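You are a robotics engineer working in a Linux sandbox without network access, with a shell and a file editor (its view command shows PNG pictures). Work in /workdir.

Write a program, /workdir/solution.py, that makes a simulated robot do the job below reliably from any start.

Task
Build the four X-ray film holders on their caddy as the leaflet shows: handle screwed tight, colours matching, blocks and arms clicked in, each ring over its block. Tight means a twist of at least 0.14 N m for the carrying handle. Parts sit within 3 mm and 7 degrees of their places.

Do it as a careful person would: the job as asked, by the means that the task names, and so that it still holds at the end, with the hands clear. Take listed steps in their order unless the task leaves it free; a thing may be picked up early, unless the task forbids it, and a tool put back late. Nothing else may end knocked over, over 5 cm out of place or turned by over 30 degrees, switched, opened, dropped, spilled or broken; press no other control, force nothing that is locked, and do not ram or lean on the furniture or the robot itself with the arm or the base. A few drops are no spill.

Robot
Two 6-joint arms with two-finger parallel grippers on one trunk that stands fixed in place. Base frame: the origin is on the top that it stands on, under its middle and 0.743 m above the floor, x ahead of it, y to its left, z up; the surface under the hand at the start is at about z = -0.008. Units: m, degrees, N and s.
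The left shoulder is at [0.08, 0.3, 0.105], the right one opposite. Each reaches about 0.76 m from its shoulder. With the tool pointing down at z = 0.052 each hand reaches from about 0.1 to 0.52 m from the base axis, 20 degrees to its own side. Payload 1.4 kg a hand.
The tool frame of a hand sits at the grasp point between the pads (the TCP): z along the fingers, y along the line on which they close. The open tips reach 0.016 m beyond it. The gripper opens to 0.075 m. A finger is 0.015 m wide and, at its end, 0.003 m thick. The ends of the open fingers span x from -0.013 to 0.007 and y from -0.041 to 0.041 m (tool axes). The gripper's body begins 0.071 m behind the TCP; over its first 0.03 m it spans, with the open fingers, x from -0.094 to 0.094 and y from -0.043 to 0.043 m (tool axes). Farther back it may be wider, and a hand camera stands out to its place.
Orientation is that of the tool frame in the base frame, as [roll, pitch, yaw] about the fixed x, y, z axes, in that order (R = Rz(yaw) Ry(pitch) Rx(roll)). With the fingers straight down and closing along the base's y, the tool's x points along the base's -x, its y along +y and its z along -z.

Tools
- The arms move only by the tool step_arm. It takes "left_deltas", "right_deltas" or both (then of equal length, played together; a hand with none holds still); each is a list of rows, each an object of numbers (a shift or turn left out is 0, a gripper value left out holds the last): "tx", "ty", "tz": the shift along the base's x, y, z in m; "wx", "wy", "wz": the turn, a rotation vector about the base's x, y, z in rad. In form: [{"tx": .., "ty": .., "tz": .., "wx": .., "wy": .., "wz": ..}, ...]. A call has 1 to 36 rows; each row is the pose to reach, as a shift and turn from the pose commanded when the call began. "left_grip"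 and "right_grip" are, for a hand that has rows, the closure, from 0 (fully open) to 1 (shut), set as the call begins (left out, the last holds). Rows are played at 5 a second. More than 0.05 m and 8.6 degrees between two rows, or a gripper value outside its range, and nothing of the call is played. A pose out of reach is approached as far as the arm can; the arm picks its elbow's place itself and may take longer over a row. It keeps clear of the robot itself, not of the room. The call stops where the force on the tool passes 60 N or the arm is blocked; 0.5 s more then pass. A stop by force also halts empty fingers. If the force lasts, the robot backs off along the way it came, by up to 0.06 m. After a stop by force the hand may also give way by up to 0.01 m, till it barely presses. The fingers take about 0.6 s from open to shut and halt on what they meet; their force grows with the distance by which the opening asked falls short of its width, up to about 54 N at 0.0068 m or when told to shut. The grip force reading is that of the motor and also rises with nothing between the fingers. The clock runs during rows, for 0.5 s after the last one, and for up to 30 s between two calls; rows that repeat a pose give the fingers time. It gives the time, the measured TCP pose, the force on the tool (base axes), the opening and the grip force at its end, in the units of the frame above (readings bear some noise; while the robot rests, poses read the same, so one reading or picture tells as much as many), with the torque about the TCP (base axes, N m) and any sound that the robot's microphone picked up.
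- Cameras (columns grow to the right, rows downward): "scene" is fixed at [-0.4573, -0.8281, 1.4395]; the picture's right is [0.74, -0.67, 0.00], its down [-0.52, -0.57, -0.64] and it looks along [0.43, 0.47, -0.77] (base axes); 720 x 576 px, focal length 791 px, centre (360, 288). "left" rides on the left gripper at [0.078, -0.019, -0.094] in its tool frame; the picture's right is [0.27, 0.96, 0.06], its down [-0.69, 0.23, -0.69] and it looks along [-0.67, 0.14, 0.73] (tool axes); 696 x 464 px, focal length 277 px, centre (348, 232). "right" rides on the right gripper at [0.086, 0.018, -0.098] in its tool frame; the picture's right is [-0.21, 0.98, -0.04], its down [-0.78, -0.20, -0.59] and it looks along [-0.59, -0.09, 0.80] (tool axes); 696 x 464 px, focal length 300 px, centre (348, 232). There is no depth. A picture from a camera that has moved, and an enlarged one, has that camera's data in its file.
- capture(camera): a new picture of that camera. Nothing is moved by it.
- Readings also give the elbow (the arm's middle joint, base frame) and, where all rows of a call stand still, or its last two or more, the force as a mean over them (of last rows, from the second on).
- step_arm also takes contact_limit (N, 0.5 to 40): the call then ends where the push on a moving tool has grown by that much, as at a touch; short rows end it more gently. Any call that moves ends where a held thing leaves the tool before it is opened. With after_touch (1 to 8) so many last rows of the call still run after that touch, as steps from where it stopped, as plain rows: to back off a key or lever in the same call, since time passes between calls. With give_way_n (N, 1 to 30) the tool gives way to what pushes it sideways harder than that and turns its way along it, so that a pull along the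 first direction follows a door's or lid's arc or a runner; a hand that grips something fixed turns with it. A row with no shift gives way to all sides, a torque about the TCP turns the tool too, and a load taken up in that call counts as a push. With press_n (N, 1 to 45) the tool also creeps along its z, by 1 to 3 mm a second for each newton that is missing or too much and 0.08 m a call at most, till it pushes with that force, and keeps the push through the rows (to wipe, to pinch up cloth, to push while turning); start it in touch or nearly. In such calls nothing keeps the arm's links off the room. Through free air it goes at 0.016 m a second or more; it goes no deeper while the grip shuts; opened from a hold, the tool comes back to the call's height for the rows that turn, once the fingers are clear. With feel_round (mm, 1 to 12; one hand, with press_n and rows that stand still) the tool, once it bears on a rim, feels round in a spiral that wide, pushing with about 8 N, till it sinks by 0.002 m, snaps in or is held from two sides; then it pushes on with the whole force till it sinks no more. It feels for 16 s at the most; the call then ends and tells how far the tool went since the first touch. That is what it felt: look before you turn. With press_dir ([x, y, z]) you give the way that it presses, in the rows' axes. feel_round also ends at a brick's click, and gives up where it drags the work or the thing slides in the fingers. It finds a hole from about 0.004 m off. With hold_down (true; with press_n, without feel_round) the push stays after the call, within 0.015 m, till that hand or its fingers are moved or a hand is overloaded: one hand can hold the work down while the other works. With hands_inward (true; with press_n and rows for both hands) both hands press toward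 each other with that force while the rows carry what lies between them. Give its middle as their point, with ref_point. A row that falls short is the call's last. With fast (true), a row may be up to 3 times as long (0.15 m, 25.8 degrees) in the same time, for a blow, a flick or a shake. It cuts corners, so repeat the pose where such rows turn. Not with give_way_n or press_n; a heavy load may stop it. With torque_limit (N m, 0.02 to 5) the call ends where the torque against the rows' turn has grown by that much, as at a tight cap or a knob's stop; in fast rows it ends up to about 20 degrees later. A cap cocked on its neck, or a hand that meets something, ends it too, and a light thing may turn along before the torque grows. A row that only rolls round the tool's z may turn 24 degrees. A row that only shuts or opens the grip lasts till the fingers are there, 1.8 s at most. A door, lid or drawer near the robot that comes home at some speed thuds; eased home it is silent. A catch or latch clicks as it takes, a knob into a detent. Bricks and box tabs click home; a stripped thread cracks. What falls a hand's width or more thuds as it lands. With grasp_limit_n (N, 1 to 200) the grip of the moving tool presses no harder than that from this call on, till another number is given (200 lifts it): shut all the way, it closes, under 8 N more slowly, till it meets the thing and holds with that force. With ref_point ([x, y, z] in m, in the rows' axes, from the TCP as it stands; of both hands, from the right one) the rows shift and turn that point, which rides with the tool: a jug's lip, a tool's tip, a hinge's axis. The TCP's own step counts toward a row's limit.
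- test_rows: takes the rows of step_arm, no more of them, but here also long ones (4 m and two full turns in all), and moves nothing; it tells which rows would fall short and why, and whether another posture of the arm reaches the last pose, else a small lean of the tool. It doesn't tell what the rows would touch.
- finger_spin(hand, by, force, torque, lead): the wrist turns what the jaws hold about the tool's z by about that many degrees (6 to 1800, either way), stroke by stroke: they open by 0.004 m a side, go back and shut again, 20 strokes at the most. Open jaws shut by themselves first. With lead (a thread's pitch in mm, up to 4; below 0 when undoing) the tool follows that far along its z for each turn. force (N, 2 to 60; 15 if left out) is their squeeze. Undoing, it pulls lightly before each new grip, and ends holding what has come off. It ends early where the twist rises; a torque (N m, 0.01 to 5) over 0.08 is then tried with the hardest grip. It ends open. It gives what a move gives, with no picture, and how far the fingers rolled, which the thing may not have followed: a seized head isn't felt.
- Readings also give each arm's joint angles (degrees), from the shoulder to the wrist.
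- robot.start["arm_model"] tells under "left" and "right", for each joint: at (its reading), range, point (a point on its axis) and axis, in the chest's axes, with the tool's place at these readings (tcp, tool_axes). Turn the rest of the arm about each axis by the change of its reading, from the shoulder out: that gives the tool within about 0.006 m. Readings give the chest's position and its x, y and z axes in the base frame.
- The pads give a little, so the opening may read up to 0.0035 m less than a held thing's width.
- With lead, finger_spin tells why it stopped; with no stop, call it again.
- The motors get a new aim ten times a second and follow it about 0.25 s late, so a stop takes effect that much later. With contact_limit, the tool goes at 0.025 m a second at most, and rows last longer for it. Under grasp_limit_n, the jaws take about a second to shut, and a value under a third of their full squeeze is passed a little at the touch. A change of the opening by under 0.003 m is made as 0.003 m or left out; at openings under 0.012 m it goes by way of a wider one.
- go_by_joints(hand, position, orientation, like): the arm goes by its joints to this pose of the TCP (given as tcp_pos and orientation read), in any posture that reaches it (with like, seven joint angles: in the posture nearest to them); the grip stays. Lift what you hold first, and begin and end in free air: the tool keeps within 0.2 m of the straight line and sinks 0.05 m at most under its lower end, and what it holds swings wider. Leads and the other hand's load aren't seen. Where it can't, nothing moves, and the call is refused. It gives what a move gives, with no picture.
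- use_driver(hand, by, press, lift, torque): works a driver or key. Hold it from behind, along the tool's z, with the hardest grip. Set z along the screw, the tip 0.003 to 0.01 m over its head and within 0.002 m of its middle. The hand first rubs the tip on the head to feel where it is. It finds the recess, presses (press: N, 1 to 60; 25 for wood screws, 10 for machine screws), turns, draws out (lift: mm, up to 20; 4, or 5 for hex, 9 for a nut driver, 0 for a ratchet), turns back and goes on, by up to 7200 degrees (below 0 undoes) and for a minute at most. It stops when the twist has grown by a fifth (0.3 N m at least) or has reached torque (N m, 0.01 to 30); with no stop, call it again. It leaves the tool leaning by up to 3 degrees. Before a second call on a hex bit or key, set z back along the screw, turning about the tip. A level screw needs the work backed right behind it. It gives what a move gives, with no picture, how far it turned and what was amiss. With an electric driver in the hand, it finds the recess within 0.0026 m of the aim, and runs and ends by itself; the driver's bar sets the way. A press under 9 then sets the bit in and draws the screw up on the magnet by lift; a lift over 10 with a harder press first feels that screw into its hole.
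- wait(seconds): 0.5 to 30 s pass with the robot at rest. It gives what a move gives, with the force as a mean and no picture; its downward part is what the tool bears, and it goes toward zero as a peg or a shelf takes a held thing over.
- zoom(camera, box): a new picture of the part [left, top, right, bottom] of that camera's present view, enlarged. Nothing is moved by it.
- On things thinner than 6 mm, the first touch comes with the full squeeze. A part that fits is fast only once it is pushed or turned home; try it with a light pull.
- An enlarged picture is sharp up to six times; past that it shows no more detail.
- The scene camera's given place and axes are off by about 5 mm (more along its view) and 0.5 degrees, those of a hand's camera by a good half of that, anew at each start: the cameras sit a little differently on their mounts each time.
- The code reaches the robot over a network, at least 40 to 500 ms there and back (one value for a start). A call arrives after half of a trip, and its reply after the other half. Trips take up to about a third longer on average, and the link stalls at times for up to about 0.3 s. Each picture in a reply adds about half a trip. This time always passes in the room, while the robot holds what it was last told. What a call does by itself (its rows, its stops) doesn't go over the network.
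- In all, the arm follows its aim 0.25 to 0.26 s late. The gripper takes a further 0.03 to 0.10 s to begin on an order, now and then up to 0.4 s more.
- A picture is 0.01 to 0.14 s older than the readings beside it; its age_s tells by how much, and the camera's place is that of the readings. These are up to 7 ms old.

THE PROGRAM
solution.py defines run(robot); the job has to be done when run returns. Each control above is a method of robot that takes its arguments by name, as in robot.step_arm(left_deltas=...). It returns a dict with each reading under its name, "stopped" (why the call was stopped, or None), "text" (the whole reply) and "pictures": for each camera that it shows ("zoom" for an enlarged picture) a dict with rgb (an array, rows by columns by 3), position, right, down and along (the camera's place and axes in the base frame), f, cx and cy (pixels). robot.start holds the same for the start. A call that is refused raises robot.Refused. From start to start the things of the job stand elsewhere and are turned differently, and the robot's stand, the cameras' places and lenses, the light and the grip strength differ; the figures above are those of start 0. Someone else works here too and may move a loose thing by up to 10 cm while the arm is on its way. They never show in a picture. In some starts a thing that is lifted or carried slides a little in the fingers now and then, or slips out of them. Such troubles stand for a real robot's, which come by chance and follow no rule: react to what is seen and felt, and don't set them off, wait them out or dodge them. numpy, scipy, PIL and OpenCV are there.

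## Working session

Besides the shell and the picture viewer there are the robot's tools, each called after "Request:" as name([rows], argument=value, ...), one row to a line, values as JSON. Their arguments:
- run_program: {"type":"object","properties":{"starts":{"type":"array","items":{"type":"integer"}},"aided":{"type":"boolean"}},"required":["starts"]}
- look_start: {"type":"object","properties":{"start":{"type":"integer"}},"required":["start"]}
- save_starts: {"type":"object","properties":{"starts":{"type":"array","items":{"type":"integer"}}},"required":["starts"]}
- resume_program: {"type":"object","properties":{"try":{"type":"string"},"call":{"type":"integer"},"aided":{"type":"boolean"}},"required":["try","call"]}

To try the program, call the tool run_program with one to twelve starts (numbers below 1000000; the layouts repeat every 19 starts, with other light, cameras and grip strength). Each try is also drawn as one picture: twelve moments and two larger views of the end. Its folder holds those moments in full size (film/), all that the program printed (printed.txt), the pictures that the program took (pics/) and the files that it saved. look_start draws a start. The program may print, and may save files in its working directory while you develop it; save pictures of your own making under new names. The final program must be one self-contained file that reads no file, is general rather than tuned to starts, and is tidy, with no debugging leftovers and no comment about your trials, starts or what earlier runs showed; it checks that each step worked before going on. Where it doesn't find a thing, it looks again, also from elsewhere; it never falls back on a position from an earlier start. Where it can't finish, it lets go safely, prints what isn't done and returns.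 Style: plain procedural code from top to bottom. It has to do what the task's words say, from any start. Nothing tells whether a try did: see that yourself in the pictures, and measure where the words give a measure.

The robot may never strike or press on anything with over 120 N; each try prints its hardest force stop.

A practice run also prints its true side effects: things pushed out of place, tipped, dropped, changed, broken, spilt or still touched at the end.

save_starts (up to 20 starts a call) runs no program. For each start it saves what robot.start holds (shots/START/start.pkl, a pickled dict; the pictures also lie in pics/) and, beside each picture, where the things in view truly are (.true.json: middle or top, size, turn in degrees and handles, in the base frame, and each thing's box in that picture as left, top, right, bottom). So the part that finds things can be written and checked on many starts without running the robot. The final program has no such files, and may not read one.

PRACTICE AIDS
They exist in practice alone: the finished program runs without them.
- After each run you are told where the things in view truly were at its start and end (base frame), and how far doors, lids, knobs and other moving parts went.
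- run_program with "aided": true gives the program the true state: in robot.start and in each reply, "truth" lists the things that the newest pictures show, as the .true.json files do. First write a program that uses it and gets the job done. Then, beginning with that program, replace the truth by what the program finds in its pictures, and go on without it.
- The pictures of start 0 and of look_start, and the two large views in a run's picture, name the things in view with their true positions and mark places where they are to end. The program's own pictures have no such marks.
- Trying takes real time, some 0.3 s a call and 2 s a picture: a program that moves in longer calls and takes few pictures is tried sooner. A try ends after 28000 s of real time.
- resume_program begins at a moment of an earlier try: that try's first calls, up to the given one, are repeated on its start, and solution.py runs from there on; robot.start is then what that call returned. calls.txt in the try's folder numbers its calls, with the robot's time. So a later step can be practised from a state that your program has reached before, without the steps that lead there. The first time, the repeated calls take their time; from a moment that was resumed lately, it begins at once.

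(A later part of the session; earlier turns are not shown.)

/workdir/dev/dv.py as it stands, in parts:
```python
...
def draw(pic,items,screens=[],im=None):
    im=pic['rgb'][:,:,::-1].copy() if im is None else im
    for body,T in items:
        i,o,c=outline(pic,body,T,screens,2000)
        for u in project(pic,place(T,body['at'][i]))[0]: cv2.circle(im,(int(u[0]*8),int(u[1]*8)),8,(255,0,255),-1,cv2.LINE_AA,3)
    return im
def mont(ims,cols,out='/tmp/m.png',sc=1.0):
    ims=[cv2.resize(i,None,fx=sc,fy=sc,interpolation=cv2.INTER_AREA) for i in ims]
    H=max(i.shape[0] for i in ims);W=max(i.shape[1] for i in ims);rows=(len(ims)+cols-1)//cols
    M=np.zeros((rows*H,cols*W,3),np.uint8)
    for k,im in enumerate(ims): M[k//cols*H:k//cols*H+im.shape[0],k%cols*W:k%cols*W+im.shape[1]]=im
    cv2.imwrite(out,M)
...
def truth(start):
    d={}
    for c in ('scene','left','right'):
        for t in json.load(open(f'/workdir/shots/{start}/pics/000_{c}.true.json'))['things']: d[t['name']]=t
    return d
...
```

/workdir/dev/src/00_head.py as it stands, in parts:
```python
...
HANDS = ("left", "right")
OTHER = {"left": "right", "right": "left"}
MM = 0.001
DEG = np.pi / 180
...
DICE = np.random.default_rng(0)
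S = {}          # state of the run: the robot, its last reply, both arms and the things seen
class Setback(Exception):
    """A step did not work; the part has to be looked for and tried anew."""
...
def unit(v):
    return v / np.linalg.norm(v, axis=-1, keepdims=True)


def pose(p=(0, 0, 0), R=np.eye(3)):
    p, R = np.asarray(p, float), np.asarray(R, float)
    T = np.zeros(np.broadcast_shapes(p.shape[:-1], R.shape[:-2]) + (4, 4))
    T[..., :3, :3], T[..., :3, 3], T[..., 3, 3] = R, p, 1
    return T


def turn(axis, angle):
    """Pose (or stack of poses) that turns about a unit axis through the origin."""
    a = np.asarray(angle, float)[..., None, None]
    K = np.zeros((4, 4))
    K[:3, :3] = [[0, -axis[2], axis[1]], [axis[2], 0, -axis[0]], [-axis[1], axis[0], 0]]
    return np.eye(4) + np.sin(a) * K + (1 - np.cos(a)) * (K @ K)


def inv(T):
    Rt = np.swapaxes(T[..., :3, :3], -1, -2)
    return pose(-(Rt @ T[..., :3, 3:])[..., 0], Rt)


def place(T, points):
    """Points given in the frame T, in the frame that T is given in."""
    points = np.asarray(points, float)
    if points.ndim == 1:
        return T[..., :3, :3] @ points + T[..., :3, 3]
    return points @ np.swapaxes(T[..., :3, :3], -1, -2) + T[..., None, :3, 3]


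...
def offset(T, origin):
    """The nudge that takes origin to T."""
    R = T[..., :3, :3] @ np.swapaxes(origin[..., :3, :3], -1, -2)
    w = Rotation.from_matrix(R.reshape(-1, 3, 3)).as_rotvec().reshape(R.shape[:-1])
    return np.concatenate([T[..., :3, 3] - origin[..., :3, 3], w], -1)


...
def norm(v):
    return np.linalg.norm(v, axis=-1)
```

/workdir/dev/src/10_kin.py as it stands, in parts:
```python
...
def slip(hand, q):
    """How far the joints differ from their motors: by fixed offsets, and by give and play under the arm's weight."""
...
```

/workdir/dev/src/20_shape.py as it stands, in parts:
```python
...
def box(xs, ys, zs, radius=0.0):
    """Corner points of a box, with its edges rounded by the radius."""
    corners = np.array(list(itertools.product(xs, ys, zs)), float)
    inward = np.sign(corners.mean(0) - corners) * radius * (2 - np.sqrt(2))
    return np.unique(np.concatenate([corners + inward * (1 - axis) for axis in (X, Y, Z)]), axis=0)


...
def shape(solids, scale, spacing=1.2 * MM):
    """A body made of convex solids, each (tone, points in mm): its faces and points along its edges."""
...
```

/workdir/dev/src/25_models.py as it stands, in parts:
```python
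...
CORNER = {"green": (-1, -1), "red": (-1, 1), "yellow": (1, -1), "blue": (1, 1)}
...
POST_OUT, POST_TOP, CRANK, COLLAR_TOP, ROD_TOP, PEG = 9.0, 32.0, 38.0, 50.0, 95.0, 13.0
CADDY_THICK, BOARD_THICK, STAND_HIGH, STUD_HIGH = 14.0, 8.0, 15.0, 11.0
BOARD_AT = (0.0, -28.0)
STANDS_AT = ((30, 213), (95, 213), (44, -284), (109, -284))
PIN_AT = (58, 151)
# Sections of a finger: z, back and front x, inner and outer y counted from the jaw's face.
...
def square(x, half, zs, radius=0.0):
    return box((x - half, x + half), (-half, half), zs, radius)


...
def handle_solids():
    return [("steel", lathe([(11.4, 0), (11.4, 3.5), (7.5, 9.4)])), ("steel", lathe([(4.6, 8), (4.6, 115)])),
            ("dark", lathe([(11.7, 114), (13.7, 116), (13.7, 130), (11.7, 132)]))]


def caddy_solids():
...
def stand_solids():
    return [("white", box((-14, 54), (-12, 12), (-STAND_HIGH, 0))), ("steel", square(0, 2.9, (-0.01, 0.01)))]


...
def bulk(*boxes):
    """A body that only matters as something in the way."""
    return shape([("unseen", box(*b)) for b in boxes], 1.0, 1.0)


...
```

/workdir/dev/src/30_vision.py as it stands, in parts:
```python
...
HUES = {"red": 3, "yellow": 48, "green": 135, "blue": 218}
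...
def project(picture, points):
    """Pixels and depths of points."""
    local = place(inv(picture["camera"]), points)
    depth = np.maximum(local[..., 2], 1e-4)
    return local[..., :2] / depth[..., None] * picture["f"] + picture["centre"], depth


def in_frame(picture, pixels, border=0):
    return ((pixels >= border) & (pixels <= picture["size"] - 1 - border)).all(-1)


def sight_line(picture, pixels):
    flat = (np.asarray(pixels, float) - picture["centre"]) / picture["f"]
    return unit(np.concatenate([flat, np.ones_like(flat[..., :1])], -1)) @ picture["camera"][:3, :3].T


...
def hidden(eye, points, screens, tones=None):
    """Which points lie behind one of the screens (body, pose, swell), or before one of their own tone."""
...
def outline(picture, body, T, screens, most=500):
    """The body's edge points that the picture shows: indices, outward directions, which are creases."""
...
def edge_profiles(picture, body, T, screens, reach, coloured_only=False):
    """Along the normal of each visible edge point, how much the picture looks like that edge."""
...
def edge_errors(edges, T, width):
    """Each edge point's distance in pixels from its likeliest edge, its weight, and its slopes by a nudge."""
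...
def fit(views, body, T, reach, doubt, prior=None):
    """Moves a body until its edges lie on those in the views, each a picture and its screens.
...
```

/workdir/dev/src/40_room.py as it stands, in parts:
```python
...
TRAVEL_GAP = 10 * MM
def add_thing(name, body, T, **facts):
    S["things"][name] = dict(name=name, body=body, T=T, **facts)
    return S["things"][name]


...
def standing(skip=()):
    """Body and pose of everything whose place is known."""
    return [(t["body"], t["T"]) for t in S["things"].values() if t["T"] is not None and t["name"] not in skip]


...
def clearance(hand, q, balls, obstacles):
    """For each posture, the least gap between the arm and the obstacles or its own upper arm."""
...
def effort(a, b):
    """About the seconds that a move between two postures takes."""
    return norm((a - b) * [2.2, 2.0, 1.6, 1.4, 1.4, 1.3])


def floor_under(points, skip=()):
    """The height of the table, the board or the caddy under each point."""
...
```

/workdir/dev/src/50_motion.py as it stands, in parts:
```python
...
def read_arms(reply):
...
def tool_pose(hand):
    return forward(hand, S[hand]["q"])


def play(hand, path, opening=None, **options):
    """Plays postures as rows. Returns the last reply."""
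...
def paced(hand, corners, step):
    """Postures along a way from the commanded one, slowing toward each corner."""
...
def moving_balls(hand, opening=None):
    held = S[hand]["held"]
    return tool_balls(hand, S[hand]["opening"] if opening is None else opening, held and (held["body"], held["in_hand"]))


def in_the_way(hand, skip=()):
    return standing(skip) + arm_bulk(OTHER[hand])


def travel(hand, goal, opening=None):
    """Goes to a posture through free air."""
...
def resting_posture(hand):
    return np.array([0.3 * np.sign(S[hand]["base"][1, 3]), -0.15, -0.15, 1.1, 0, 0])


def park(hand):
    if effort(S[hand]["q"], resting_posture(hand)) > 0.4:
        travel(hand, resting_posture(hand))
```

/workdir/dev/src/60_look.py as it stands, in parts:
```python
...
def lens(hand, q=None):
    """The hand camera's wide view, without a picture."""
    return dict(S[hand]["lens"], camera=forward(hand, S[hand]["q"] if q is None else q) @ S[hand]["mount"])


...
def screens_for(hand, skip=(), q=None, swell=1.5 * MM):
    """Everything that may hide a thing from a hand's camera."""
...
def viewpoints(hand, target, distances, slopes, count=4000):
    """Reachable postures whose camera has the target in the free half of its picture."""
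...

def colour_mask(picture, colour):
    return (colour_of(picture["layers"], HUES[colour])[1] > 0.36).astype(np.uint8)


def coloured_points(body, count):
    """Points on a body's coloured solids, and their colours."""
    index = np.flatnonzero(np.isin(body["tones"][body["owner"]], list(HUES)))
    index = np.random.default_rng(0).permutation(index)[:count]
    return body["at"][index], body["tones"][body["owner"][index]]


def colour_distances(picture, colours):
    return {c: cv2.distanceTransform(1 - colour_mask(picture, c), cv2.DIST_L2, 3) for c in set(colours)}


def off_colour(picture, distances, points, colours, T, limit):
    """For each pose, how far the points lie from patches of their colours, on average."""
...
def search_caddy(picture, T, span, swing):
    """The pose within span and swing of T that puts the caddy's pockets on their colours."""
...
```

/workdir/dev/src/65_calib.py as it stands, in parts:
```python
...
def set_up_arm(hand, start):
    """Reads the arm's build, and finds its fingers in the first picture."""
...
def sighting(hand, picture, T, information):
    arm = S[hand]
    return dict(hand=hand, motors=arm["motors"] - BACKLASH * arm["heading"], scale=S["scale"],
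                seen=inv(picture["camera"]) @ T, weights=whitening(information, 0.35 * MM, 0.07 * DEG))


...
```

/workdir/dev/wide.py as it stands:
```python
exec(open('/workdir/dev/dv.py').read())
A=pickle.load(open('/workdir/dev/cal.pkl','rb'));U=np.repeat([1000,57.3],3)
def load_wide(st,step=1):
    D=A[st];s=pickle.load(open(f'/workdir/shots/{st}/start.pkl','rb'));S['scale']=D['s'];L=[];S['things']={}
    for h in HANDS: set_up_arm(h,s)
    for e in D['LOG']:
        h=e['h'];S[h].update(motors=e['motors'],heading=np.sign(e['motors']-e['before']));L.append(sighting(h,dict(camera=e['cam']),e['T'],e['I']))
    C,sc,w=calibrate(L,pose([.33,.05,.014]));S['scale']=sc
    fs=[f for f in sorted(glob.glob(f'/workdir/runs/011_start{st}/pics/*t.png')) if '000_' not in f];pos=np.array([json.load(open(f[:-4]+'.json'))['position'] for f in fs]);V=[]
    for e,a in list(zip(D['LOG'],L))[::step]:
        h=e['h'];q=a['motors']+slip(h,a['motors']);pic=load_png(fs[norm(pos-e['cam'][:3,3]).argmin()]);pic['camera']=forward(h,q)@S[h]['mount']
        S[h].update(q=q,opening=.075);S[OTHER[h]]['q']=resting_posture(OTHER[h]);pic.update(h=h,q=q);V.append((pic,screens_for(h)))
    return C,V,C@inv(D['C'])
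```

View /tmp/m.png

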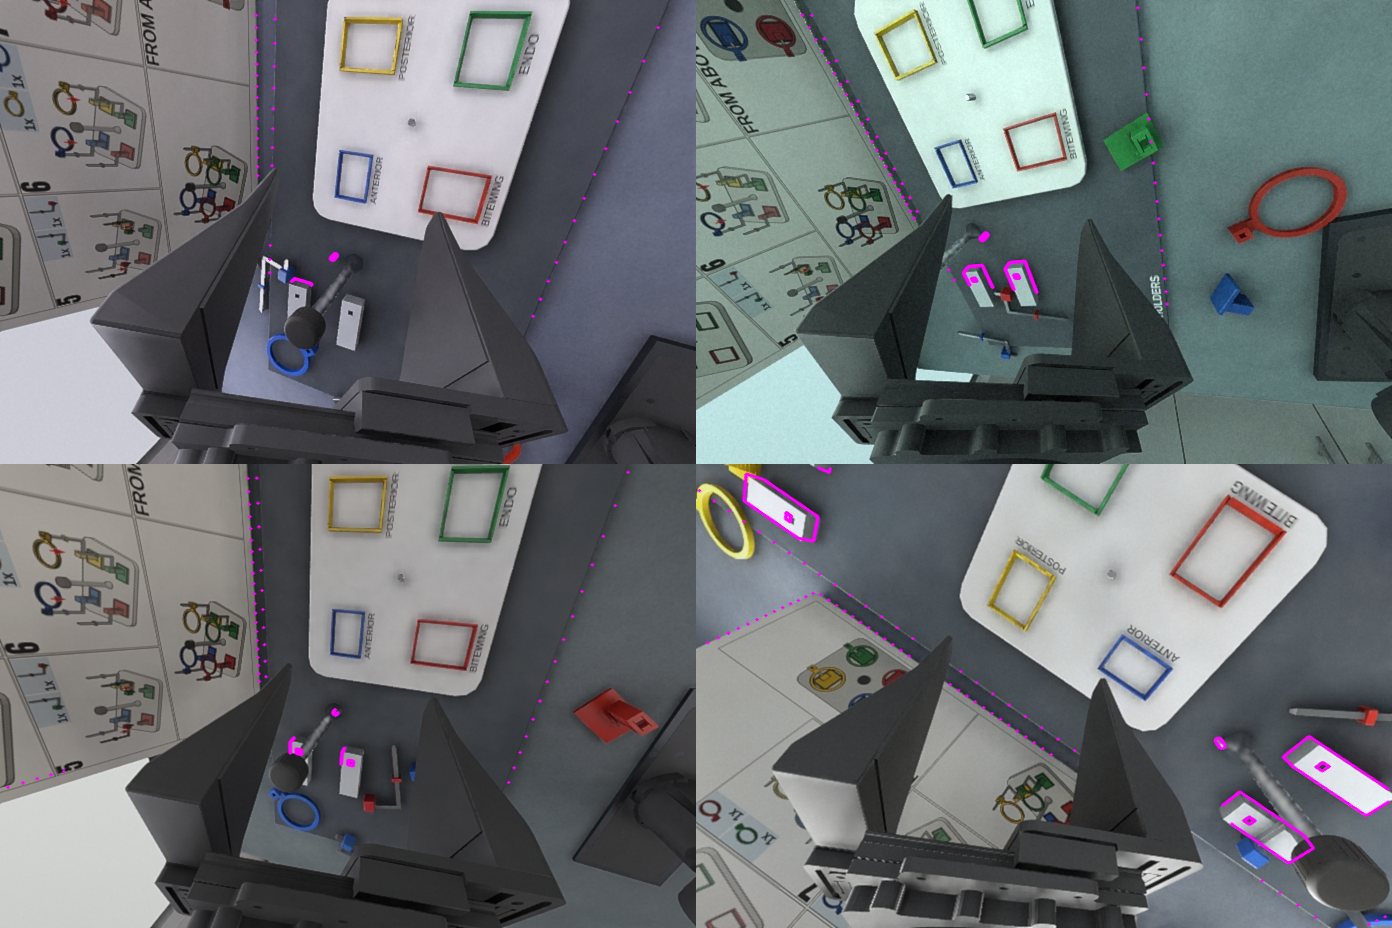

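```bash
cd /workdir/dev; python3 - <<'E'
p='src/25_models.py';s=open(p).read()
s=s.replace("14.0, 8.0, 15.0, 11.0","15.0, 8.0, 15.0, 11.0").replace("((30, 213), (95, 213), (44, -284), (109, -284))","((30.3, 212.3), (100.3, 212.3), (45.3, -281.5), (110.3, -281.5))").replace("(58, 151)","(60.5, 151.5)").replace("(-14, 54)","(-14, 52)")
open(p,'w').write(s)
E
cat > src/70_find.py <<'E'
# ---------------------------------------------------------------- finding the parts

LOOSE_DOUBT = [10 * MM] * 3 + [0.25] * 3


def resting_turns(body):
    """The ways in which a body can lie on a flat top."""
    weights = [ConvexHull(c).volume * (3 if tone == "steel" else 1) for c, tone in zip(body["corners"], body["tones"])]
    middle = np.average([c.mean(0) for c in body["corners"]], axis=0, weights=weights)
    faces = ConvexHull(body["points"]).equations
    downs = []
    for face in faces:
        foot = middle - face[:3] * (face[:3] @ middle + face[3])
        if (faces[:, :3] @ foot + faces[:, 3]).max() < 0.1 * MM and all(face[:3] @ d < 0.99 for d in downs):
            downs.append(face[:3])
    return np.array([pose(R=Rotation.align_vectors([-Z], [d])[0].as_matrix()) for d in downs])


def spun(turns, step):
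    return (turn(Z, np.arange(0, 360, step) * DEG)[:, None] @ turns).reshape(-1, 4, 4)


def any_turn():
    return pose(R=Rotation.random(4000, random_state=0).as_matrix())


def patches(picture, colour):
    """The outlines of the patches of a colour that no known thing accounts for."""
    mask = colour_mask(picture, colour)
    known = np.zeros_like(mask)
    for body, T in standing() + [(h["body"], tool_pose(k) @ h["in_hand"]) for k in HANDS for h in [S[k]["held"]] if h]:
        for corners in (c for c, tone in zip(body["corners"], body["tones"]) if tone == colour):
            pixels, depth = project(picture, place(T, corners))
            if depth.min() > 0.02:
                hull = cv2.convexHull(pixels.round().astype(np.int32))
                cv2.fillConvexPoly(known, hull, 1)
                cv2.polylines(known, [hull], True, 1, int(3 + 4 * MM * picture["f"] / depth.min()))
    contours = cv2.findContours(mask & (1 - known), cv2.RETR_CCOMP, cv2.CHAIN_APPROX_NONE)
    return [c[:, 0].astype(float) for c, family in zip(contours[0], contours[1][0] if contours[0] else [])
            if family[3] < 0 and cv2.contourArea(c) > 30]


def guesses(picture, part, contour, turns, count):
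    """The likeliest poses of a part that shows as a patch, and how far each is off the patch."""
    body, eye = part["body"], picture["camera"][:3, 3]
    points, colours = coloured_points(body, 130)
    anchor = body["corners"][0] if part["kind"] == "arm" else body["points"]
    middle = (contour.min(0) + contour.max(0)) / 2
    ray = sight_line(picture, middle)
    floor = floor_under(np.array([eye + ray * (0.01 - eye[2]) / ray[2]]))[0]
    centre = place(turns, anchor.mean(0))
    height = floor + centre[:, 2] - place(turns, body["points"])[..., 2].min(1)
    aim = np.tile(middle, (len(turns), 1))
    for _ in range(2):
        rays = sight_line(picture, aim)
        T = pose(eye + rays * ((height - eye[2]) / rays[:, 2])[:, None] - centre) @ turns
        pixels = project(picture, place(T, anchor))[0]
        aim += middle - (pixels.min(1) + pixels.max(1)) / 2
    cost = off_colour(picture, colour_distances(picture, colours), points, colours, T, 6 * MM)
    short = np.argsort(cost)[:500]
    T, cost = T[short], cost[short]
    pixels, depth = project(picture, place(T, points))
    rim = contour[::len(contour) // 32 + 1]
    squares = (pixels ** 2).sum(-1)[..., None] - 2 * pixels @ rim.T + (rim ** 2).sum(1)
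    cost += np.minimum(np.sqrt(squares.min(1).clip(0)) * depth.mean() / picture["f"], 8 * MM).mean(1)
    chosen = []
    for i in np.argsort(cost)[:40 * count]:
        if len(chosen) < count and (not chosen or norm(offset(T[chosen], T[i])[:, 3:]).min() > 25 * DEG):
            chosen.append(i)
    return T[chosen], cost[chosen]


def likeness(views, body, T):
    """How well the views bear out a pose: the share of the outline found, lessened where much of it is hidden."""
    found = seen = whole = 0
    for picture, screens in views:
        edges = edge_profiles(picture, body, T, screens, MM)
        if edges:
            weight = edge_errors(edges, T, max(1.5, 0.4 * MM / edges["grain"]))[1][~edges["crease"]]
            wide = dict(picture, centre=picture["centre"] + 1e4, size=picture["size"] + 2e4)
            shown, full = (len(outline(*args, 5000)[0]) for args in ((picture, body, T, screens), (wide, body, T, [])))
            found, seen, whole = found + shown * (weight > 0.15).mean(), seen + shown, max(whole, full)
    return found / max(seen, 0.7 * whole, 1)


def best_fit(views, body, starts, reach, doubt=LOOSE_DOUBT):
    """The best pose fitted from several starts, its likeness, and that of the best different pose."""
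    poses = np.array([fit(views, body, T, reach, doubt)[0] for T in starts])
    scores = np.array([likeness(views, body, T) for T in poses])
    best = scores.argmax()
    different = norm(offset(poses, poses[best])[:, 3:]) > 20 * DEG
    return poses[best], scores[best], scores[different].max(initial=0)


def missing_parts():
    return [t for t in S["things"].values() if t["T"] is None and all(S[hand]["held"] is not t for hand in HANDS)]


def recognise(hand, wide, thorough=False):
    """Looks closely at each unexplained patch of colour that may be a missing part."""
    eye = wide["camera"][:3, 3]
    leaflet = S["things"]["leaflet"]
    for colour in {part.get("colour") for part in missing_parts()} & set(HUES):
        for contour in sorted(patches(wide, colour), key=len, reverse=True):
            ray = sight_line(wide, contour.mean(0))
            spot = eye + ray * (0.01 - eye[2]) / min(ray[2], -0.01)
            span = np.ptp(contour, axis=0).max() * project(wide, spot)[1] / wide["f"]
            if (ray[2] > -0.4 or norm(spot - eye) > 0.5 or not 0.012 < span < 0.2
                    or hidden(eye, spot[None], [(leaflet["body"], leaflet["T"], 0.0)])[0]):
                continue
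            wanted = [part for part in missing_parts() if part.get("colour") == colour]
            options = [(part, *guesses(wide, part, contour, any_turn() if thorough else part["turns"], 6)) for part in wanted]
            for part, starts, costs in sorted(options, key=lambda option: option[2][0]):
                if costs[0] < 3.5 * MM:
                    close = photograph(hand, place(starts[costs < costs[0] + 0.7 * MM], part["body"]["points"]).reshape(-1, 3), 8 * MM)
                    views = [(close, screens_for(hand))] + part.get("glimpse", [])
                    T, score, rival = best_fit(views, part["body"], starts, 5 * MM)
                    part["glimpse"] = views[:1] if score > 0.8 else []
                    if score > 0.8 and score > rival + 0.03:
                        part.update(T=T, glimpse=[])
                        break


def edge_field(picture):
    """At each pixel, the doubled direction across the edges near it."""
    gx, gy = (cv2.Sobel(picture["layers"][..., 3], cv2.CV_32F, *order, scale=0.25) for order in ((1, 0), (0, 1)))
    field = cv2.merge([gx * gx - gy * gy, 2 * gx * gy]) / (gx * gx + gy * gy + 25)[..., None]
    return cv2.GaussianBlur(field, (0, 0), 1.5)


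def handle_evidence(picture, T):
    """For each pose, how much the picture's edges follow the sides of the handle."""
    profile = np.array([(2, 11.4), (22, 4.6), (42, 4.6), (62, 4.6), (82, 4.6), (98, 4.6), (118, 13.7), (128, 13.7)])
    heights, radii = profile.T * S["scale"] * MM
    pixels, depth = project(picture, place(T, np.outer(heights, Z)))
    shown = np.flatnonzero(in_frame(picture, pixels).all(1))
    pixels, depth, field = pixels[shown], depth[shown], edge_field(picture)
    across = unit((pixels[:, -1:] - pixels[:, :1])[..., ::-1] * [1, -1] + 1e-9)
    doubled = np.stack([across[..., 0] ** 2 - across[..., 1] ** 2, 2 * across[..., 0] * across[..., 1]], -1)
    sides = []
    for side in (1, -1):
        at = np.clip(pixels + side * across * (radii * picture["f"] / depth)[..., None] + 0.5, 0, picture["size"] - 1).astype(int)
        sides.append((field[at[..., 1], at[..., 0]] * doubled).sum(-1))
    evidence = np.zeros(len(T))
    evidence[shown] = (np.minimum(*sides) + np.mean(sides, 0)).mean(1).clip(0) ** 2
    return evidence


def find_handle(views, spots, turns):
    """Searches the views for the handle at the spots, in each of the turns."""
    part = S["things"]["handle"]
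    starts = []
    for R in turns:
        low = place(R, part["body"]["points"])[:, 2].min()
        T = pose(np.c_[spots[:, :2] - place(R, part["body"]["middle"])[:2], floor_under(spots) - low]) @ R
        evidence = sum(handle_evidence(picture, T) for picture, _ in views)
        for _ in range(6):
            best = evidence.argmax()
            starts.append((evidence[best], T[best]))
            evidence[norm(spots - spots[best]) < 0.012] = 0
    starts = [T for _, T in sorted(starts, key=lambda start: -start[0])[:16]]
    T, score, _ = best_fit(views, part["body"], starts, 4 * MM, [6 * MM] * 3 + [0.08] * 3)
    if score > 0.7:
        part["T"] = T


def table_spots(step):
    return np.array(list(itertools.product(np.arange(0.0, 0.68, step), np.arange(-0.6, 0.62, step), [0.01])))


def covers(hand, q, spots):
    """For each posture, the spots that its camera sees well."""
    view = lens(hand, q)
    pixels = project(view, spots)[0] / view["size"]
    rays = spots - view["camera"][:, None, :3, 3]
    free = (pixels[..., 1] < 0.38 + 0.9 * (np.abs(pixels[..., 0] - 0.5) - 0.2).clip(0)) & (pixels[..., 1] > 0.08)
    return free & (np.abs(pixels[..., 0] - 0.5) < 0.44) & (norm(rays) < 0.42) & (rays[..., 2] < -0.55 * norm(rays))


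def take_turn(hand):
    park(OTHER[hand])


def go_to_first(hand, candidates):
    """Goes to the first of the postures that has room round it and a way to it."""
    roomy = candidates[clearance(hand, candidates, moving_balls(hand), in_the_way(hand)) > TRAVEL_GAP]
    for q in roomy[:4]:
        try:
            travel(hand, q)
            return True
        except Setback as setback:
            print(setback)
    return False


def survey(hand, spots, interest, most, views):
    """Looks from up to so many places at the spots of most interest, until nothing is missing."""
    take_turn(hand)
    for _ in range(most):
        if not missing_parts():
            return
        own = interest * (norm(spots - S[hand]["base"][:3, 3]) < norm(spots - S[OTHER[hand]]["base"][:3, 3]) + 0.15)
        targets = spots[DICE.choice(len(spots), 6000, p=own / own.sum())]
        q = viewpoints(hand, targets, (0.2, 0.36), (45, 90), len(targets))
        q = q[clearance(hand, q, moving_balls(hand), in_the_way(hand)) > TRAVEL_GAP][:300]
        if go_to_first(hand, q[np.argsort(-(covers(hand, q, spots) @ own) / (8 + effort(q, S[hand]["q"])))]):
            wide = photograph(hand)
            recognise(hand, wide, thorough=interest.max() < 0.1)
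            views.append((wide, screens_for(hand)))
            interest[covers(hand, S[hand]["q"][None], spots)[0]] *= 0.2


E
cat > src/75_start.py <<'E'
# ---------------------------------------------------------------- taking stock

def keep_above(height):
    """Keeps the arms above a height for as long as it isn't known what stands on the table."""
    add_thing("unknown", bulk(((-2000, 2000), (-2000, 2000), (-300, 0))), None if height is None else pose(height * Z))


def set_up(robot):
    S.update(robot=robot, things={}, scale=USUAL_SCALE)
    for hand in HANDS:
        set_up_arm(hand, robot.start)
        foot = bulk(((-50, 50), (-110, 110), (-20, 8)), ((-50, 50), (-50, 50), (0, 150)))
        add_thing(hand + " foot", foot, pose(S[hand]["base"][:3, 3] * [1, 1, 0]))
    read_arms(robot.start)
    add_thing("mast", bulk(((-54, 54), (-54, 54), (-20, 65)), ((-200, 32), (-32, 32), (0, 700))), pose())
    add_thing("table", bulk(((-2000, 2000), (-2000, 2000), (-300, 0))), pose())
    add_thing("leaflet", bulk(((0, 200), (-290, 290), (-10, 315))), pose([0.46, 0.03, 0]) @ turn(Y, 30 * DEG))
    add_thing("caddy", shape(caddy_solids(), S["scale"]), None)
    keep_above(0.145)
    for hand in HANDS:
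        play(hand, paced(hand, [S[hand]["q"] - [0, 0.2, 0.1, 0, 0, 0]], 0.035))
    for hand in HANDS:
        park(hand)


def sight_caddy(hand, guess, span, views):
    """Finds the caddy in the hand's camera. Returns the sighting and the pose, or None."""
    body, wide = S["things"]["caddy"]["body"], photograph(hand)
    screens, doubt = screens_for(hand, ["caddy"]), [0.03] * 3 + [0.2] * 3
    T, share, _ = fit([(wide, screens)], body, search_caddy(wide, guess, span, 30 * DEG), 8 * MM, doubt)
    if share < 0.6:
        return None
    close = photograph(hand, place(T, body["points"]), 4 * MM)
    T, share, information = fit([(close, screens)], body, T, 3 * MM, doubt)
    if share < 0.8:
        return None
    seen = sighting(hand, close, T, information)
    views.append((wide, seen))
    return seen, T


def calibrate_on_caddy(sightings, views, count, distances):
    """Adds sightings of the caddy from postures as different as can be, and calibrates the arms on them."""
    caddy = S["things"]["caddy"]
    for hand in sorted(HANDS, key=lambda h: -effort(S[h]["q"], resting_posture(h))):
        take_turn(hand)
        been = [s["motors"] for s in sightings if s["hand"] == hand]
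        for attempt in range(count + 8):
            if sum(s["hand"] == hand for s in sightings) >= count:
                break
            sure = caddy["T"] is not None and attempt < count + 2
            guess = caddy["T"] if sure else pose([0.33, 0.05, 0.015] + attempt * 0.01 * DICE.normal(size=3) * [1, 2, 0])
            q = viewpoints(hand, guess[:3, 3], distances if sure else (0.3, 0.38), (40, 90), 8000)
            novelty = np.min([effort(q, other) for other in been], 0) if been else 0
            if not go_to_first(hand, q[np.argsort(0.15 * effort(q, S[hand]["q"]) - novelty)]):
                continue
            been.append(S[hand]["q"])
            found = sight_caddy(hand, guess, 0.11 if sure else 0.2, views)
            if found:
                level = pose(found[1][:3, 3]) @ turn(Z, np.arctan2(found[1][1, 0], found[1][0, 0]))
                sightings.append(found[0])
                caddy["T"], S["scale"], misfit = calibrate(sightings, level)
                if misfit > 8:
                    del sightings[:-1]
                    caddy["T"], S["scale"], _ = calibrate(sightings, level)
                caddy["body"] = shape(caddy_solids(), S["scale"])
                read_arms(S["reply"])
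    if len(sightings) < 2 * count:
        raise Setback("the caddy was not seen well enough")


def recalled(wide, seen):
    """An earlier picture as a view, with its camera's place as it is known now."""
    hand = seen["hand"]
    q = seen["motors"] + slip(hand, seen["motors"])
    return dict(wide, camera=lens(hand, q)["camera"]), screens_for(hand, q=q)


def on_caddy(x, y, z):
    return S["things"]["caddy"]["T"] @ pose(np.array([x, y, z]) * S["scale"] * MM)


def lay_out_board(views):
    """Places the table, the board with its stands and the leaflet, going by the caddy."""
    scale = S["scale"]
    board = shape([("unseen", box((-150, 150), (-400, 400), (-BOARD_THICK, 0))),
                   ("unseen", np.r_[np.subtract(PIN_AT, BOARD_AT), 0] + square(0, 2.5, (0, 12)))], scale, 1.0)
    add_thing("board", board, on_caddy(*BOARD_AT, -CADDY_THICK))
    S["things"]["table"]["T"] = on_caddy(0, 0, -CADDY_THICK - BOARD_THICK)
    for k, (x, y) in enumerate(STANDS_AT):
        T = on_caddy(x, y, STAND_HIGH - CADDY_THICK) @ turn(Z, np.sign(y) * 90 * DEG)
        add_thing("stand %d" % k, shape(stand_solids(), scale), T)
    sheet = shape([("white", box((0, 1), (-206, 206), (0, 298)))], 1.0)
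    guess = on_caddy(*BOARD_AT, -CADDY_THICK) @ pose([0.162, 0, -0.003]) @ turn(Y, 30 * DEG)
    doubt = [0.01, 0.05, 0.001, 0.001, 0.01, 0.03]
    T, share, _ = max((fit(views, sheet, guess @ pose(y * Y), 0.02, doubt, guess) for y in (-0.03, 0, 0.03)), key=lambda f: f[1])
    half, front = (214, -3) if share > 0.6 else (255, -12)
    add_thing("leaflet", bulk(((front, 200), (-half, half), (-10, 310))), T if share > 0.6 else guess)


def make_parts():
    """Builds the parts' bodies at the kit's scale, keeping what is known of their places."""
    makers = {"block": block_solids, "arm": arm_solids, "ring": ring_solids}
    kit = [("handle", "handle", None, handle_solids())]
    kit += [("%s %s" % (colour, kind), kind, colour, make(colour)) for kind, make in makers.items() for colour in CORNER]
    for name, kind, colour, solids in kit:
        body = shape(solids, S["scale"])
        lying = np.r_[resting_turns(body), [pose()]]
        if kind == "arm":
            lying = np.r_[lying, turn(X, np.array([75, 105, -75, -105]) * DEG)]
        add_thing(name, body, S["things"].get(name, {}).get("T"), kind=kind, colour=colour, turns=spun(lying, 6))


def take_stock():
    """Calibrates the arms and finds the caddy, the board and all parts."""
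    sightings, pictures = [], []
    calibrate_on_caddy(sightings, pictures, 3, (0.24, 0.36))
    views = [recalled(*picture) for picture in pictures]
    lay_out_board(views)
    make_parts()
    spots = table_spots(0.03)
    interest = np.exp(-norm((spots - S["things"]["board"]["T"][:3, 3]) / [0.3, 0.55, 1]) ** 4)
    for most in (4, 3, 4):
        for hand in sorted(HANDS, key=lambda h: -effort(S[h]["q"], resting_posture(h))):
            if S["things"]["handle"]["T"] is None:
                find_handle(views, table_spots(0.004), [pose()])
            if missing_parts():
                survey(hand, spots, interest, most, views)
    keep_above(0.145 if S["things"]["handle"]["T"] is None else 0.05)
    calibrate_on_caddy(sightings, pictures, 5, (0.17, 0.3))
    lay_out_board([recalled(*picture) for picture in pictures] + views[6:])
    make_parts()
    keep_above(None)


E
cat > d_common.py <<'E'
# ---- dev only
import pickle,time,builtins,sys,os,traceback
_out=open('log.txt','w');_t0=time.time();U6=np.repeat([1000,57.3],3);np.set_printoptions(precision=2,suppress=True,linewidth=220)
def print(*a): builtins.print('%4.0f %4.0f %3d'%(time.time()-_t0,S.get('reply',{}).get('clock',0),S.get('calls',0)),*a,file=_out,flush=True)
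_prep=prepared
def prepared(shot,cam):
    p=_prep(shot,cam);p['rgb']=shot['rgb'];p['n']=S.get('calls',0);return p
def overlay(pic,items,screens,tag):
    im=pic['rgb'][:,:,::-1].copy()
    for k,(body,T) in enumerate(items):
        i,o,c=outline(pic,body,T,screens+[(b,t,0.0) for j,(b,t) in enumerate(items) if j!=k],700)
        for u in project(pic,place(T,body['at'][i]))[0]: cv2.circle(im,(int(u[0]*8),int(u[1]*8)),7,(255,0,255),-1,cv2.LINE_AA,3)
    t='%d %s'%(pic['n'],tag);cv2.putText(im,t,(4,18),0,0.6,(0,0,0),3,cv2.LINE_AA);cv2.putText(im,t,(4,18),0,0.6,(0,255,255),1,cv2.LINE_AA)
    os.makedirs('ov',exist_ok=True);cv2.imwrite('ov/%04d.jpg'%pic['n'],im)
class Counted:
    def __init__(s,r): s.r=r;s.start=r.start;s.Refused=r.Refused
    def __getattr__(s,n):
        def f(**k):
            S['calls']=S.get('calls',0)+1;r=getattr(s.r,n)(**k)
            if n in('capture','zoom'):
                h=k['camera'];S.setdefault('cams',{})[S['calls']]=(h,S[h]['q'],lens(h)['camera'],S[h]['opening'])
            return r
        return f
def checkpoint(tag):
    pickle.dump({k:v for k,v in S.items() if k!='robot'},open('S_%04d_%s.pkl'%(S['calls'],tag.replace(' ','_')),'wb'))
_bf=best_fit
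def best_fit(views,body,starts,*a,**k):
    r=_bf(views,body,starts,*a,**k);n=[t['name'] for t in S['things'].values() if t['body'] is body]
    print('  fit',n,'%.2f %.2f'%r[1:],r[0][:3,3]*1000,'up',r[0][2,:3]);overlay(views[0][0],[(body,r[0])],views[0][1],'%s %.2f %.2f'%(n,r[1],r[2]));return r
_cal=calibrate
def calibrate(*a):
    r=_cal(*a);print('  cal',len(a[0]),r[0][:3,3]*1000,'%.4f %.1f'%r[1:]);return r
def compare(st):
    import json
    tr={t['name']:t for c in ('scene','left','right') for t in json.load(open(f'/workdir/shots/{st}/pics/000_{c}.true.json'))['things']}
    c=tr['holder caddy'];s=tr['film holder work board']['size'][0]/.8;G=pose(c['centre'][:2]+[c['foot_top_z'][0]+.015*s])@turn(Z,(c['yaw']+90)*DEG)@inv(S['things']['caddy']['T'])
    print('scale',s,S['scale'])
    for n,t in tr.items():
        k=n.replace('aiming ','').replace('bite ','').replace('carrying ','');p=S['things'].get(k)
        if p and 'kind' in p: print(k,None if p['T'] is None else ((place(G@p['T'],p['body']['middle'])-t['centre'])*1000,round(np.arccos(p['T'][2,2])/DEG),t['tilt']))
E
cat > d_stock.py <<'E'
def run(robot):
    set_up(Counted(robot));take_stock();checkpoint('stock');compare(int(os.getcwd().split('start')[-1]))
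E
cat > /tmp/a.py <<'E'
exec(open('/workdir/dev/wide.py').read());os.makedirs('/tmp/w',exist_ok=True);os.chdir('/tmp/w');exec(open('/workdir/dev/d_common.py').read());_out=sys.stdout
for st in (0,14):
    C,V,G=load_wide(st,8)
    add_thing("table", bulk(((-2000, 2000), (-2000, 2000), (-300, 0))), pose());add_thing("caddy", shape(caddy_solids(), S["scale"]), C)
    print('a');lay_out_board(V);print(offset(inv(C)@S['things']['leaflet']['T'],pose())*U);make_parts();print([len(t['turns'])//60 for t in missing_parts()])
    find_handle(V,table_spots(.004),[pose()])
    def photograph(h,pts,m):
        u=project(W,pts)[0];k=3;c=(u.min(0)+u.max(0))/2;M=np.array([[k,0,348-k*c[0]],[0,k,232-k*c[1]]]);cc=M[:,:2]@W['centre']+M[:,2]+.5
        return prepared(dict(rgb=cv2.warpAffine(W['rgb'],M,(696,464),flags=cv2.INTER_CUBIC),f=W['f']*k,cx=cc[0],cy=cc[1]),W['camera'])
    for W,_ in V:
        S[W['h']]['q']=W['q'];S[OTHER[W['h']]]['q']=resting_posture(OTHER[W['h']]);recognise(W['h'],W)
    compare(st)
E
python3 /tmp/a.py
```

```text
   1    0   0   cal 52 [347.57  45.43  12.58] 0.9683 3.9
   1    0   0 a
   1    0   0 [167.36 -22.26 -17.3   -0.22  30.24   0.84]
   1    0   0 [27, 7, 7, 7, 7, 10, 10, 10, 10, 8, 8, 8, 8]
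   2    0   0   fit ['handle'] 0.08 0.00 [ 482.98 -598.74  -10.26] up [ 0.02 -0.    1.  ]
   2    0   0   fit ['blue ring'] 0.57 0.49 [419.69 330.1   -1.03] up [-0.  0.  1.]
   3    0   0   fit ['blue arm'] 0.50 0.27 [457.79 221.63  10.01] up [-0.17 -0.98 -0.06]
   3    0   0   fit ['green arm'] 0.28 0.27 [  97.78 -128.96    3.19] up [-0.03  0.02  1.  ]
   3    0   0   fit ['red ring'] 0.77 0.76 [191.39 424.     3.53] up [ 0.01  0.17 -0.99]
   3    0   0   fit ['red block'] 0.93 0.51 [276.8  286.14  -2.  ] up [-0.01 -0.    1.  ]
   4    0   0   fit ['blue block'] 0.85 0.44 [170.99 282.88   1.12] up [-0.   -0.98  0.18]
   4    0   0   fit ['yellow block'] 0.95 0.47 [ 324.71 -236.63   -7.57] up [-0.01 -0.03  1.  ]
   4    0   0   fit ['green block'] 0.00 0.00 [  71.37 -138.22    7.22] up [ 0.    0.97 -0.24]
   4    0   0   fit ['green arm'] 0.53 0.35 [ 524.96 -279.53   -1.62] up [0.02 0.98 0.2 ]
   4    0   0   fit ['green block'] 0.70 0.34 [  74.4  -146.88  -13.68] up [0.02 0.01 1.  ]
   4    0   0   fit ['blue arm'] 0.28 0.21 [467.87 229.33   5.51] up [ 0.1  -0.96  0.27]
   5    0   0   fit ['blue arm'] 0.36 0.31 [454.32 207.37  10.68] up [-0.24  0.09  0.97]
   5    0   0 scale 0.96875 0.9682908742275521
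   5    0   0 blue ring None
   5    0   0 yellow ring None
   5    0   0 red ring None
   5    0   0 green ring None
   5    0   0 handle None
   5    0   0 blue block (array([-1.41,  3.85, -1.1 ]), 79, 79)
   5    0   0 blue arm None
   5    0   0 yellow block (array([ -0.23, -12.53,  -5.14]), 2, 0)
   5    0   0 yellow arm None
   5    0   0 red block (array([-0.34,  2.47,  0.44]), 1, 0)
   5    0   0 red arm None
   5    0   0 green block None
   5    0   0 green arm None
   5    0   0   cal 52 [287.96  60.49  16.92] 0.9542 2.9
   5    0   0 a
   6    0   0 [163.93 -42.76 -17.76   0.02  30.16  -0.1 ]
   6    0   0 [27, 7, 7, 7, 7, 10, 10, 10, 10, 8, 8, 8, 8]
   6    0   0   fit ['handle'] 0.78 0.00 [ 439.58 -483.69   -5.62] up [0.04 0.06 1.  ]
   7    0   0   fit ['blue arm'] 0.20 0.13 [439.   439.43   0.25] up [ 0.25 -0.95  0.2 ]
   7    0   0   fit ['blue arm'] 0.19 0.17 [412.24 327.75  10.59] up [-0.2   0.06  0.98]
   7    0   0   fit ['green arm'] 0.23 0.21 [ 204.11 -184.6    16.56] up [-0.3   0.06  0.95]
   8    0   0   fit ['blue block'] 0.57 0.39 [157.91 200.73  32.15] up [-0.95 -0.22 -0.24]
   8    0   0   fit ['yellow ring'] 0.45 0.44 [ 395.01 -277.88   14.74] up [ 0.16 -0.08 -0.98]
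   8    0   0   fit ['yellow block'] 0.99 0.49 [ 363.6  -284.61    0.87] up [-0.01 -0.    1.  ]
   8    0   0   fit ['yellow arm'] 0.36 0.25 [ 315.66 -333.22    9.83] up [ 0.09 -1.   -0.01]
   9    0   0   fit ['yellow arm'] 0.19 0.18 [ 288.74 -271.66   10.24] up [ 0.11  0.99 -0.13]
   9    0   0   fit ['green ring'] 0.49 0.48 [ 168.31 -379.23    3.38] up [ 0.01 -0.02  1.  ]
   9    0   0   fit ['green arm'] 0.64 0.35 [ 280.23 -171.14    7.26] up [-0.04  1.    0.  ]
   9    0   0   fit ['green arm'] 0.21 0.20 [ 293.72 -212.79   16.95] up [-0.    0.02  1.  ]
  10    0   0   fit ['blue block'] 0.38 0.35 [170.88 179.79  22.76] up [-0.95 -0.21 -0.21]
  10    0   0   fit ['red block'] 0.80 0.47 [152.7  252.33   3.88] up [-0.02 -0.01  1.  ]
  10    0   0   fit ['blue block'] 0.74 0.34 [159.96 207.3   13.51] up [-0.   -0.99 -0.1 ]
  10    0   0   fit ['blue arm'] 0.30 0.23 [410.1  282.63  13.77] up [0.01 0.01 1.  ]
  11    0   0   fit ['red block'] 0.69 0.38 [152.37 254.58   3.34] up [ 0.05 -0.    1.  ]
  11    0   0   fit ['red arm'] 0.76 0.35 [285.5  321.38  10.17] up [-0.09 -1.    0.  ]
  11    0   0   fit ['red arm'] 0.28 0.23 [277.9  250.44   9.7 ] up [ 0.01  1.   -0.  ]
  11    0   0   fit ['blue block'] 0.70 0.68 [167.8  192.61  27.63] up [-0.05  0.16 -0.99]
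  12    0   0   fit ['blue arm'] 0.81 0.36 [406.99 279.84  16.94] up [0.   0.02 1.  ]
  12    0   0 scale 0.955 0.9542461262839885
  12    0   0 blue ring None
  12    0   0 yellow ring None
  12    0   0 red ring None
  12    0   0 green ring None
  12    0   0 handle (array([  87.34, -706.12,   -8.39]), 4, 0)
  12    0   0 blue block None
  12    0   0 blue arm (array([1.92, 2.66, 0.49]), 1, 0)
  12    0   0 yellow block (array([-0.86, -3.68, -1.45]), 1, 0)
  12    0   0 yellow arm None
  12    0   0 red block None
  12    0   0 red arm None
  12    0   0 green block None
  12    0   0 green arm None
```

```bash
cd /workdir/dev; cat > /tmp/b.py <<'E'
exec(open('/workdir/dev/wide.py').read())
ims=[]
for st in (0,14,3):
    C,V,G=load_wide(st,7)
    add_thing("table", bulk(((-2000, 2000), (-2000, 2000), (-300, 0))), pose());add_thing("caddy", shape(caddy_solids(), S["scale"]), C)
    lay_out_board(V);make_parts();sp=table_spots(.004);T=pose(np.c_[sp[:,:2],floor_under(sp)])
    E=[handle_evidence(p,T) for p,_ in V];ev=sum(E);t=place(G,truth(st)['carrying handle']['centre']);i=norm(sp[:,:2]-t[:2]).argmin()
    print(ev.max(),sp[ev.argmax()],ev[i],t,np.array([e[i] for e in E]),(ev>ev[i]).sum())
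    b=S['things']['handle']['body'];Tf=fit(V,b,T[i],.004,[.006]*3+[.08]*3)[0];print(offset(Tf,T[i])*U,likeness(V,b,Tf),np.array([likeness([v],b,Tf) for v in V]))
    for k in (0,2): ims.append(draw(V[k][0],[(b,Tf)],V[k][1]))
mont(ims,3,sc=.75)
E
python3 /tmp/b.py
```

```text
3.3094336210708213 [ 0.62 -0.54  0.01] 1.5305072943736535 [0.38 0.2  0.06] [0.38 0.   0.   0.   0.   0.29 0.48 0.39] 355
[ 1.53 -1.34  1.14  0.25 -1.35 -0.36] 0.8163606010016694 [0.7  0.15 0.   0.   0.   0.91 0.38 0.87]
2.4651216921411647 [0.34 0.22 0.01] 2.044527048860982 [0.34 0.22 0.07] [0.13 0.   0.   0.27 0.57 0.   0.   1.07] 52
[-2.34 -1.66  0.56  0.32  0.94 -0.6 ] 0.7824126268320181 [0.77 0.   0.   0.74 0.81 0.   0.14 0.86]
2.089298770595318 [ 0.54 -0.6   0.01] 0.5957031249438289 [0.45 0.11 0.06] [0.05 0.   0.   0.   0.   0.   0.   0.55] 1104
[-0.12 -0.26  0.28  0.55 -0.34  0.25] 0.9092827004219409 [0.7  0.   0.   0.21 0.33 0.   0.43 0.86]
```

View /tmp/m.png

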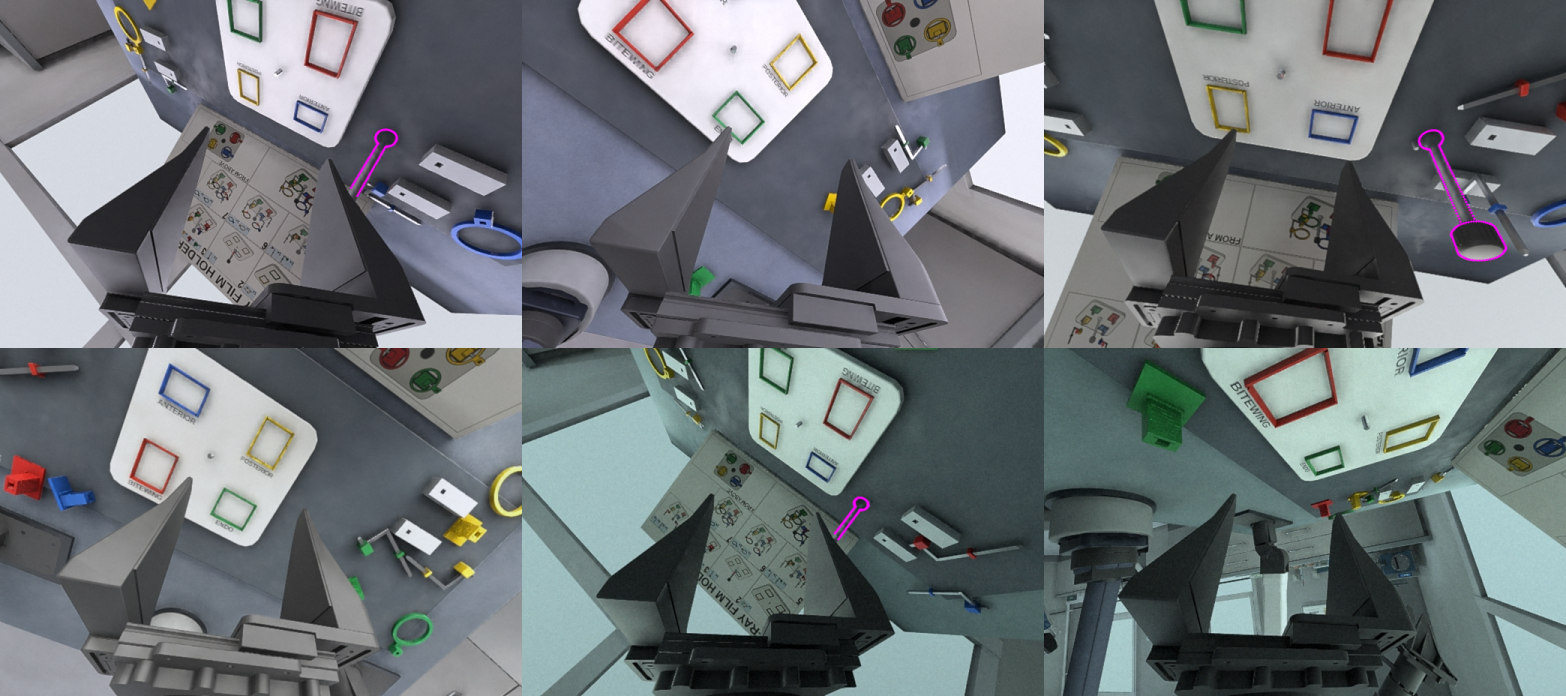

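```bash
cd /workdir/dev; python3 - <<'E'
p='src/70_find.py';s=open(p).read()
a=s.index('def edge_field');b=s.index('def table_spots')
s=s[:a]+'''def edge_field(picture, screens):
    """At each pixel that the gripper leaves free, the doubled direction across the edges near it."""
    gx, gy = (cv2.Sobel(picture["layers"][..., 3], cv2.CV_32F, *order, scale=0.25) for order in ((1, 0), (0, 1)))
    field = cv2.merge([gx * gx - gy * gy, 2 * gx * gy]) / (gx * gx + gy * gy + 12)[..., None]
    grid = np.stack(np.meshgrid(*(np.arange(4, size, 8) for size in picture["size"])), -1)
    eye = picture["camera"][:3, 3]
    covered = hidden(eye, eye + 0.16 * sight_line(picture, grid.reshape(-1, 2)), screens).reshape(grid.shape[:2])
    covered = cv2.resize(cv2.dilate(covered.astype(np.float32), None), tuple(picture["size"]))
    return cv2.GaussianBlur(field, (0, 0), 1.5) * (1 - covered[..., None])


def handle_evidence(picture, field, T):
    """For each pose, how much the picture's edges follow the sides of the handle."""
    profile = np.array([(2, 11.4), (22, 4.6), (42, 4.6), (62, 4.6), (82, 4.6), (117, 13.7), (123, 13.7), (129, 13.7)])
    heights, radii = profile.T * S["scale"] * MM
    middle = place(T, 0.06 * Z)
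    near = np.flatnonzero(in_frame(picture, project(picture, middle)[0]) & (norm(middle - picture["camera"][:3, 3]) < 0.4))
    pixels, depth = project(picture, place(T[near], np.outer(heights, Z)))
    across = unit((pixels[:, -1:] - pixels[:, :1])[..., ::-1] * [1, -1] + 1e-9)
    doubled = np.stack([across[..., 0] ** 2 - across[..., 1] ** 2, 2 * across[..., 0] * across[..., 1]], -1)
    sides = []
    for side in (1, -1):
        at = pixels + side * across * (radii * picture["f"] / depth)[..., None]
        column, row = np.clip(at + 0.5, 0, picture["size"] - 1).astype(int).transpose(2, 0, 1)
        sides.append((field[row, column] * doubled).sum(-1) * in_frame(picture, at))
    evidence = np.zeros(len(T))
    evidence[near] = (np.minimum(*sides) + np.mean(sides, 0)).mean(1).clip(0) ** 2
    return evidence


def find_handle(views, spots, turns):
    """Searches the views for the handle at the spots and in each of the turns, then looks closely at the likeliest places."""
    part = S["things"]["handle"]
    body, fields, starts = part["body"], [edge_field(*view) for view in views], []
    for R in turns:
        low = place(R, body["points"])[:, 2].min()
        T = pose(np.c_[spots[:, :2] - place(R, body["middle"])[:2], floor_under(spots) - low]) @ R
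        evidence = sum(handle_evidence(picture, field, T) for (picture, _), field in zip(views, fields))
        for _ in range(8):
            best = evidence.argmax()
            starts.append((evidence[best], T[best]))
            evidence[norm(spots - spots[best]) < 0.012] = 0
    starts, doubt = [T for _, T in sorted(starts, key=lambda start: -start[0])[:16]], [6 * MM] * 3 + [0.08] * 3
    for _ in range(2):
        T, score, _ = best_fit(views, body, starts, 4 * MM, doubt)
        hand = nearer_hand(T[:3, 3])
        if score < 0.45 or not go_and_see(hand, place(T, body["middle"]), (0.2, 0.3), (40, 65)):
            return
        views.append((photograph(hand, place(T, body["points"]), 10 * MM), screens_for(hand)))
        T, score, _ = best_fit(views[::-1], body, [T], 4 * MM, doubt)
        if min(score, likeness(views[-1:], body, T)) > 0.62:
            part["T"] = T
            return


'''+s[b:]
a=s.index('def take_turn');b=s.index('def survey')
moved=s[a:b];s=s[:a]+s[b:]
open(p,'w').write(s)
p='src/60_look.py';s=open(p).read()
s=s.replace('def colour_mask',moved+'''def go_and_see(hand, target, distances, slopes):
    take_turn(hand)
    q = viewpoints(hand, target, distances, slopes)
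    return go_to_first(hand, q[np.argsort(effort(q, S[hand]["q"]))])


def nearer_hand(point):
    return min(HANDS, key=lambda hand: norm(point - S[hand]["base"][:3, 3]))


def colour_mask''')
open(p,'w').write(s)
E
sed -i 's/handle_evidence(p,T) for p,_ in V/handle_evidence(p,edge_field(p,s_),T) for p,s_ in V/' /tmp/b.py; python3 /tmp/b.py; cat src/*.py d_common.py d_stock.py > ../solution.py; rm -f ../runs/011_*/log.pkl; df -h /workdir | tail -1
```

```text
1.2767773549105783 [0.38 0.19 0.01] 0.8489307304883158 [0.38 0.2  0.06] [0.26 0.   0.   0.   0.   0.24 0.01 0.35] 3
[ 1.53 -1.34  1.14  0.25 -1.35 -0.36] 0.8163606010016694 [0.7  0.15 0.   0.   0.   0.91 0.38 0.87]
1.3366505856659572 [0.34 0.22 0.01] 0.9010963099657059 [0.34 0.22 0.07] [0.17 0.   0.   0.16 0.57 0.   0.   0.  ] 7
[-2.34 -1.66  0.56  0.32  0.94 -0.6 ] 0.7824126268320181 [0.77 0.   0.   0.74 0.81 0.   0.14 0.86]
0.7895520356323531 [0.26 0.   0.01] 0.5051917792928355 [0.45 0.11 0.06] [0.05 0.   0.   0.   0.   0.   0.   0.45] 22
[-0.12 -0.26  0.28  0.55 -0.34  0.25] 0.9092827004219409 [0.7  0.   0.   0.21 0.33 0.   0.43 0.86]
/dev/vda        252G  1.8G   80G   3% /
```

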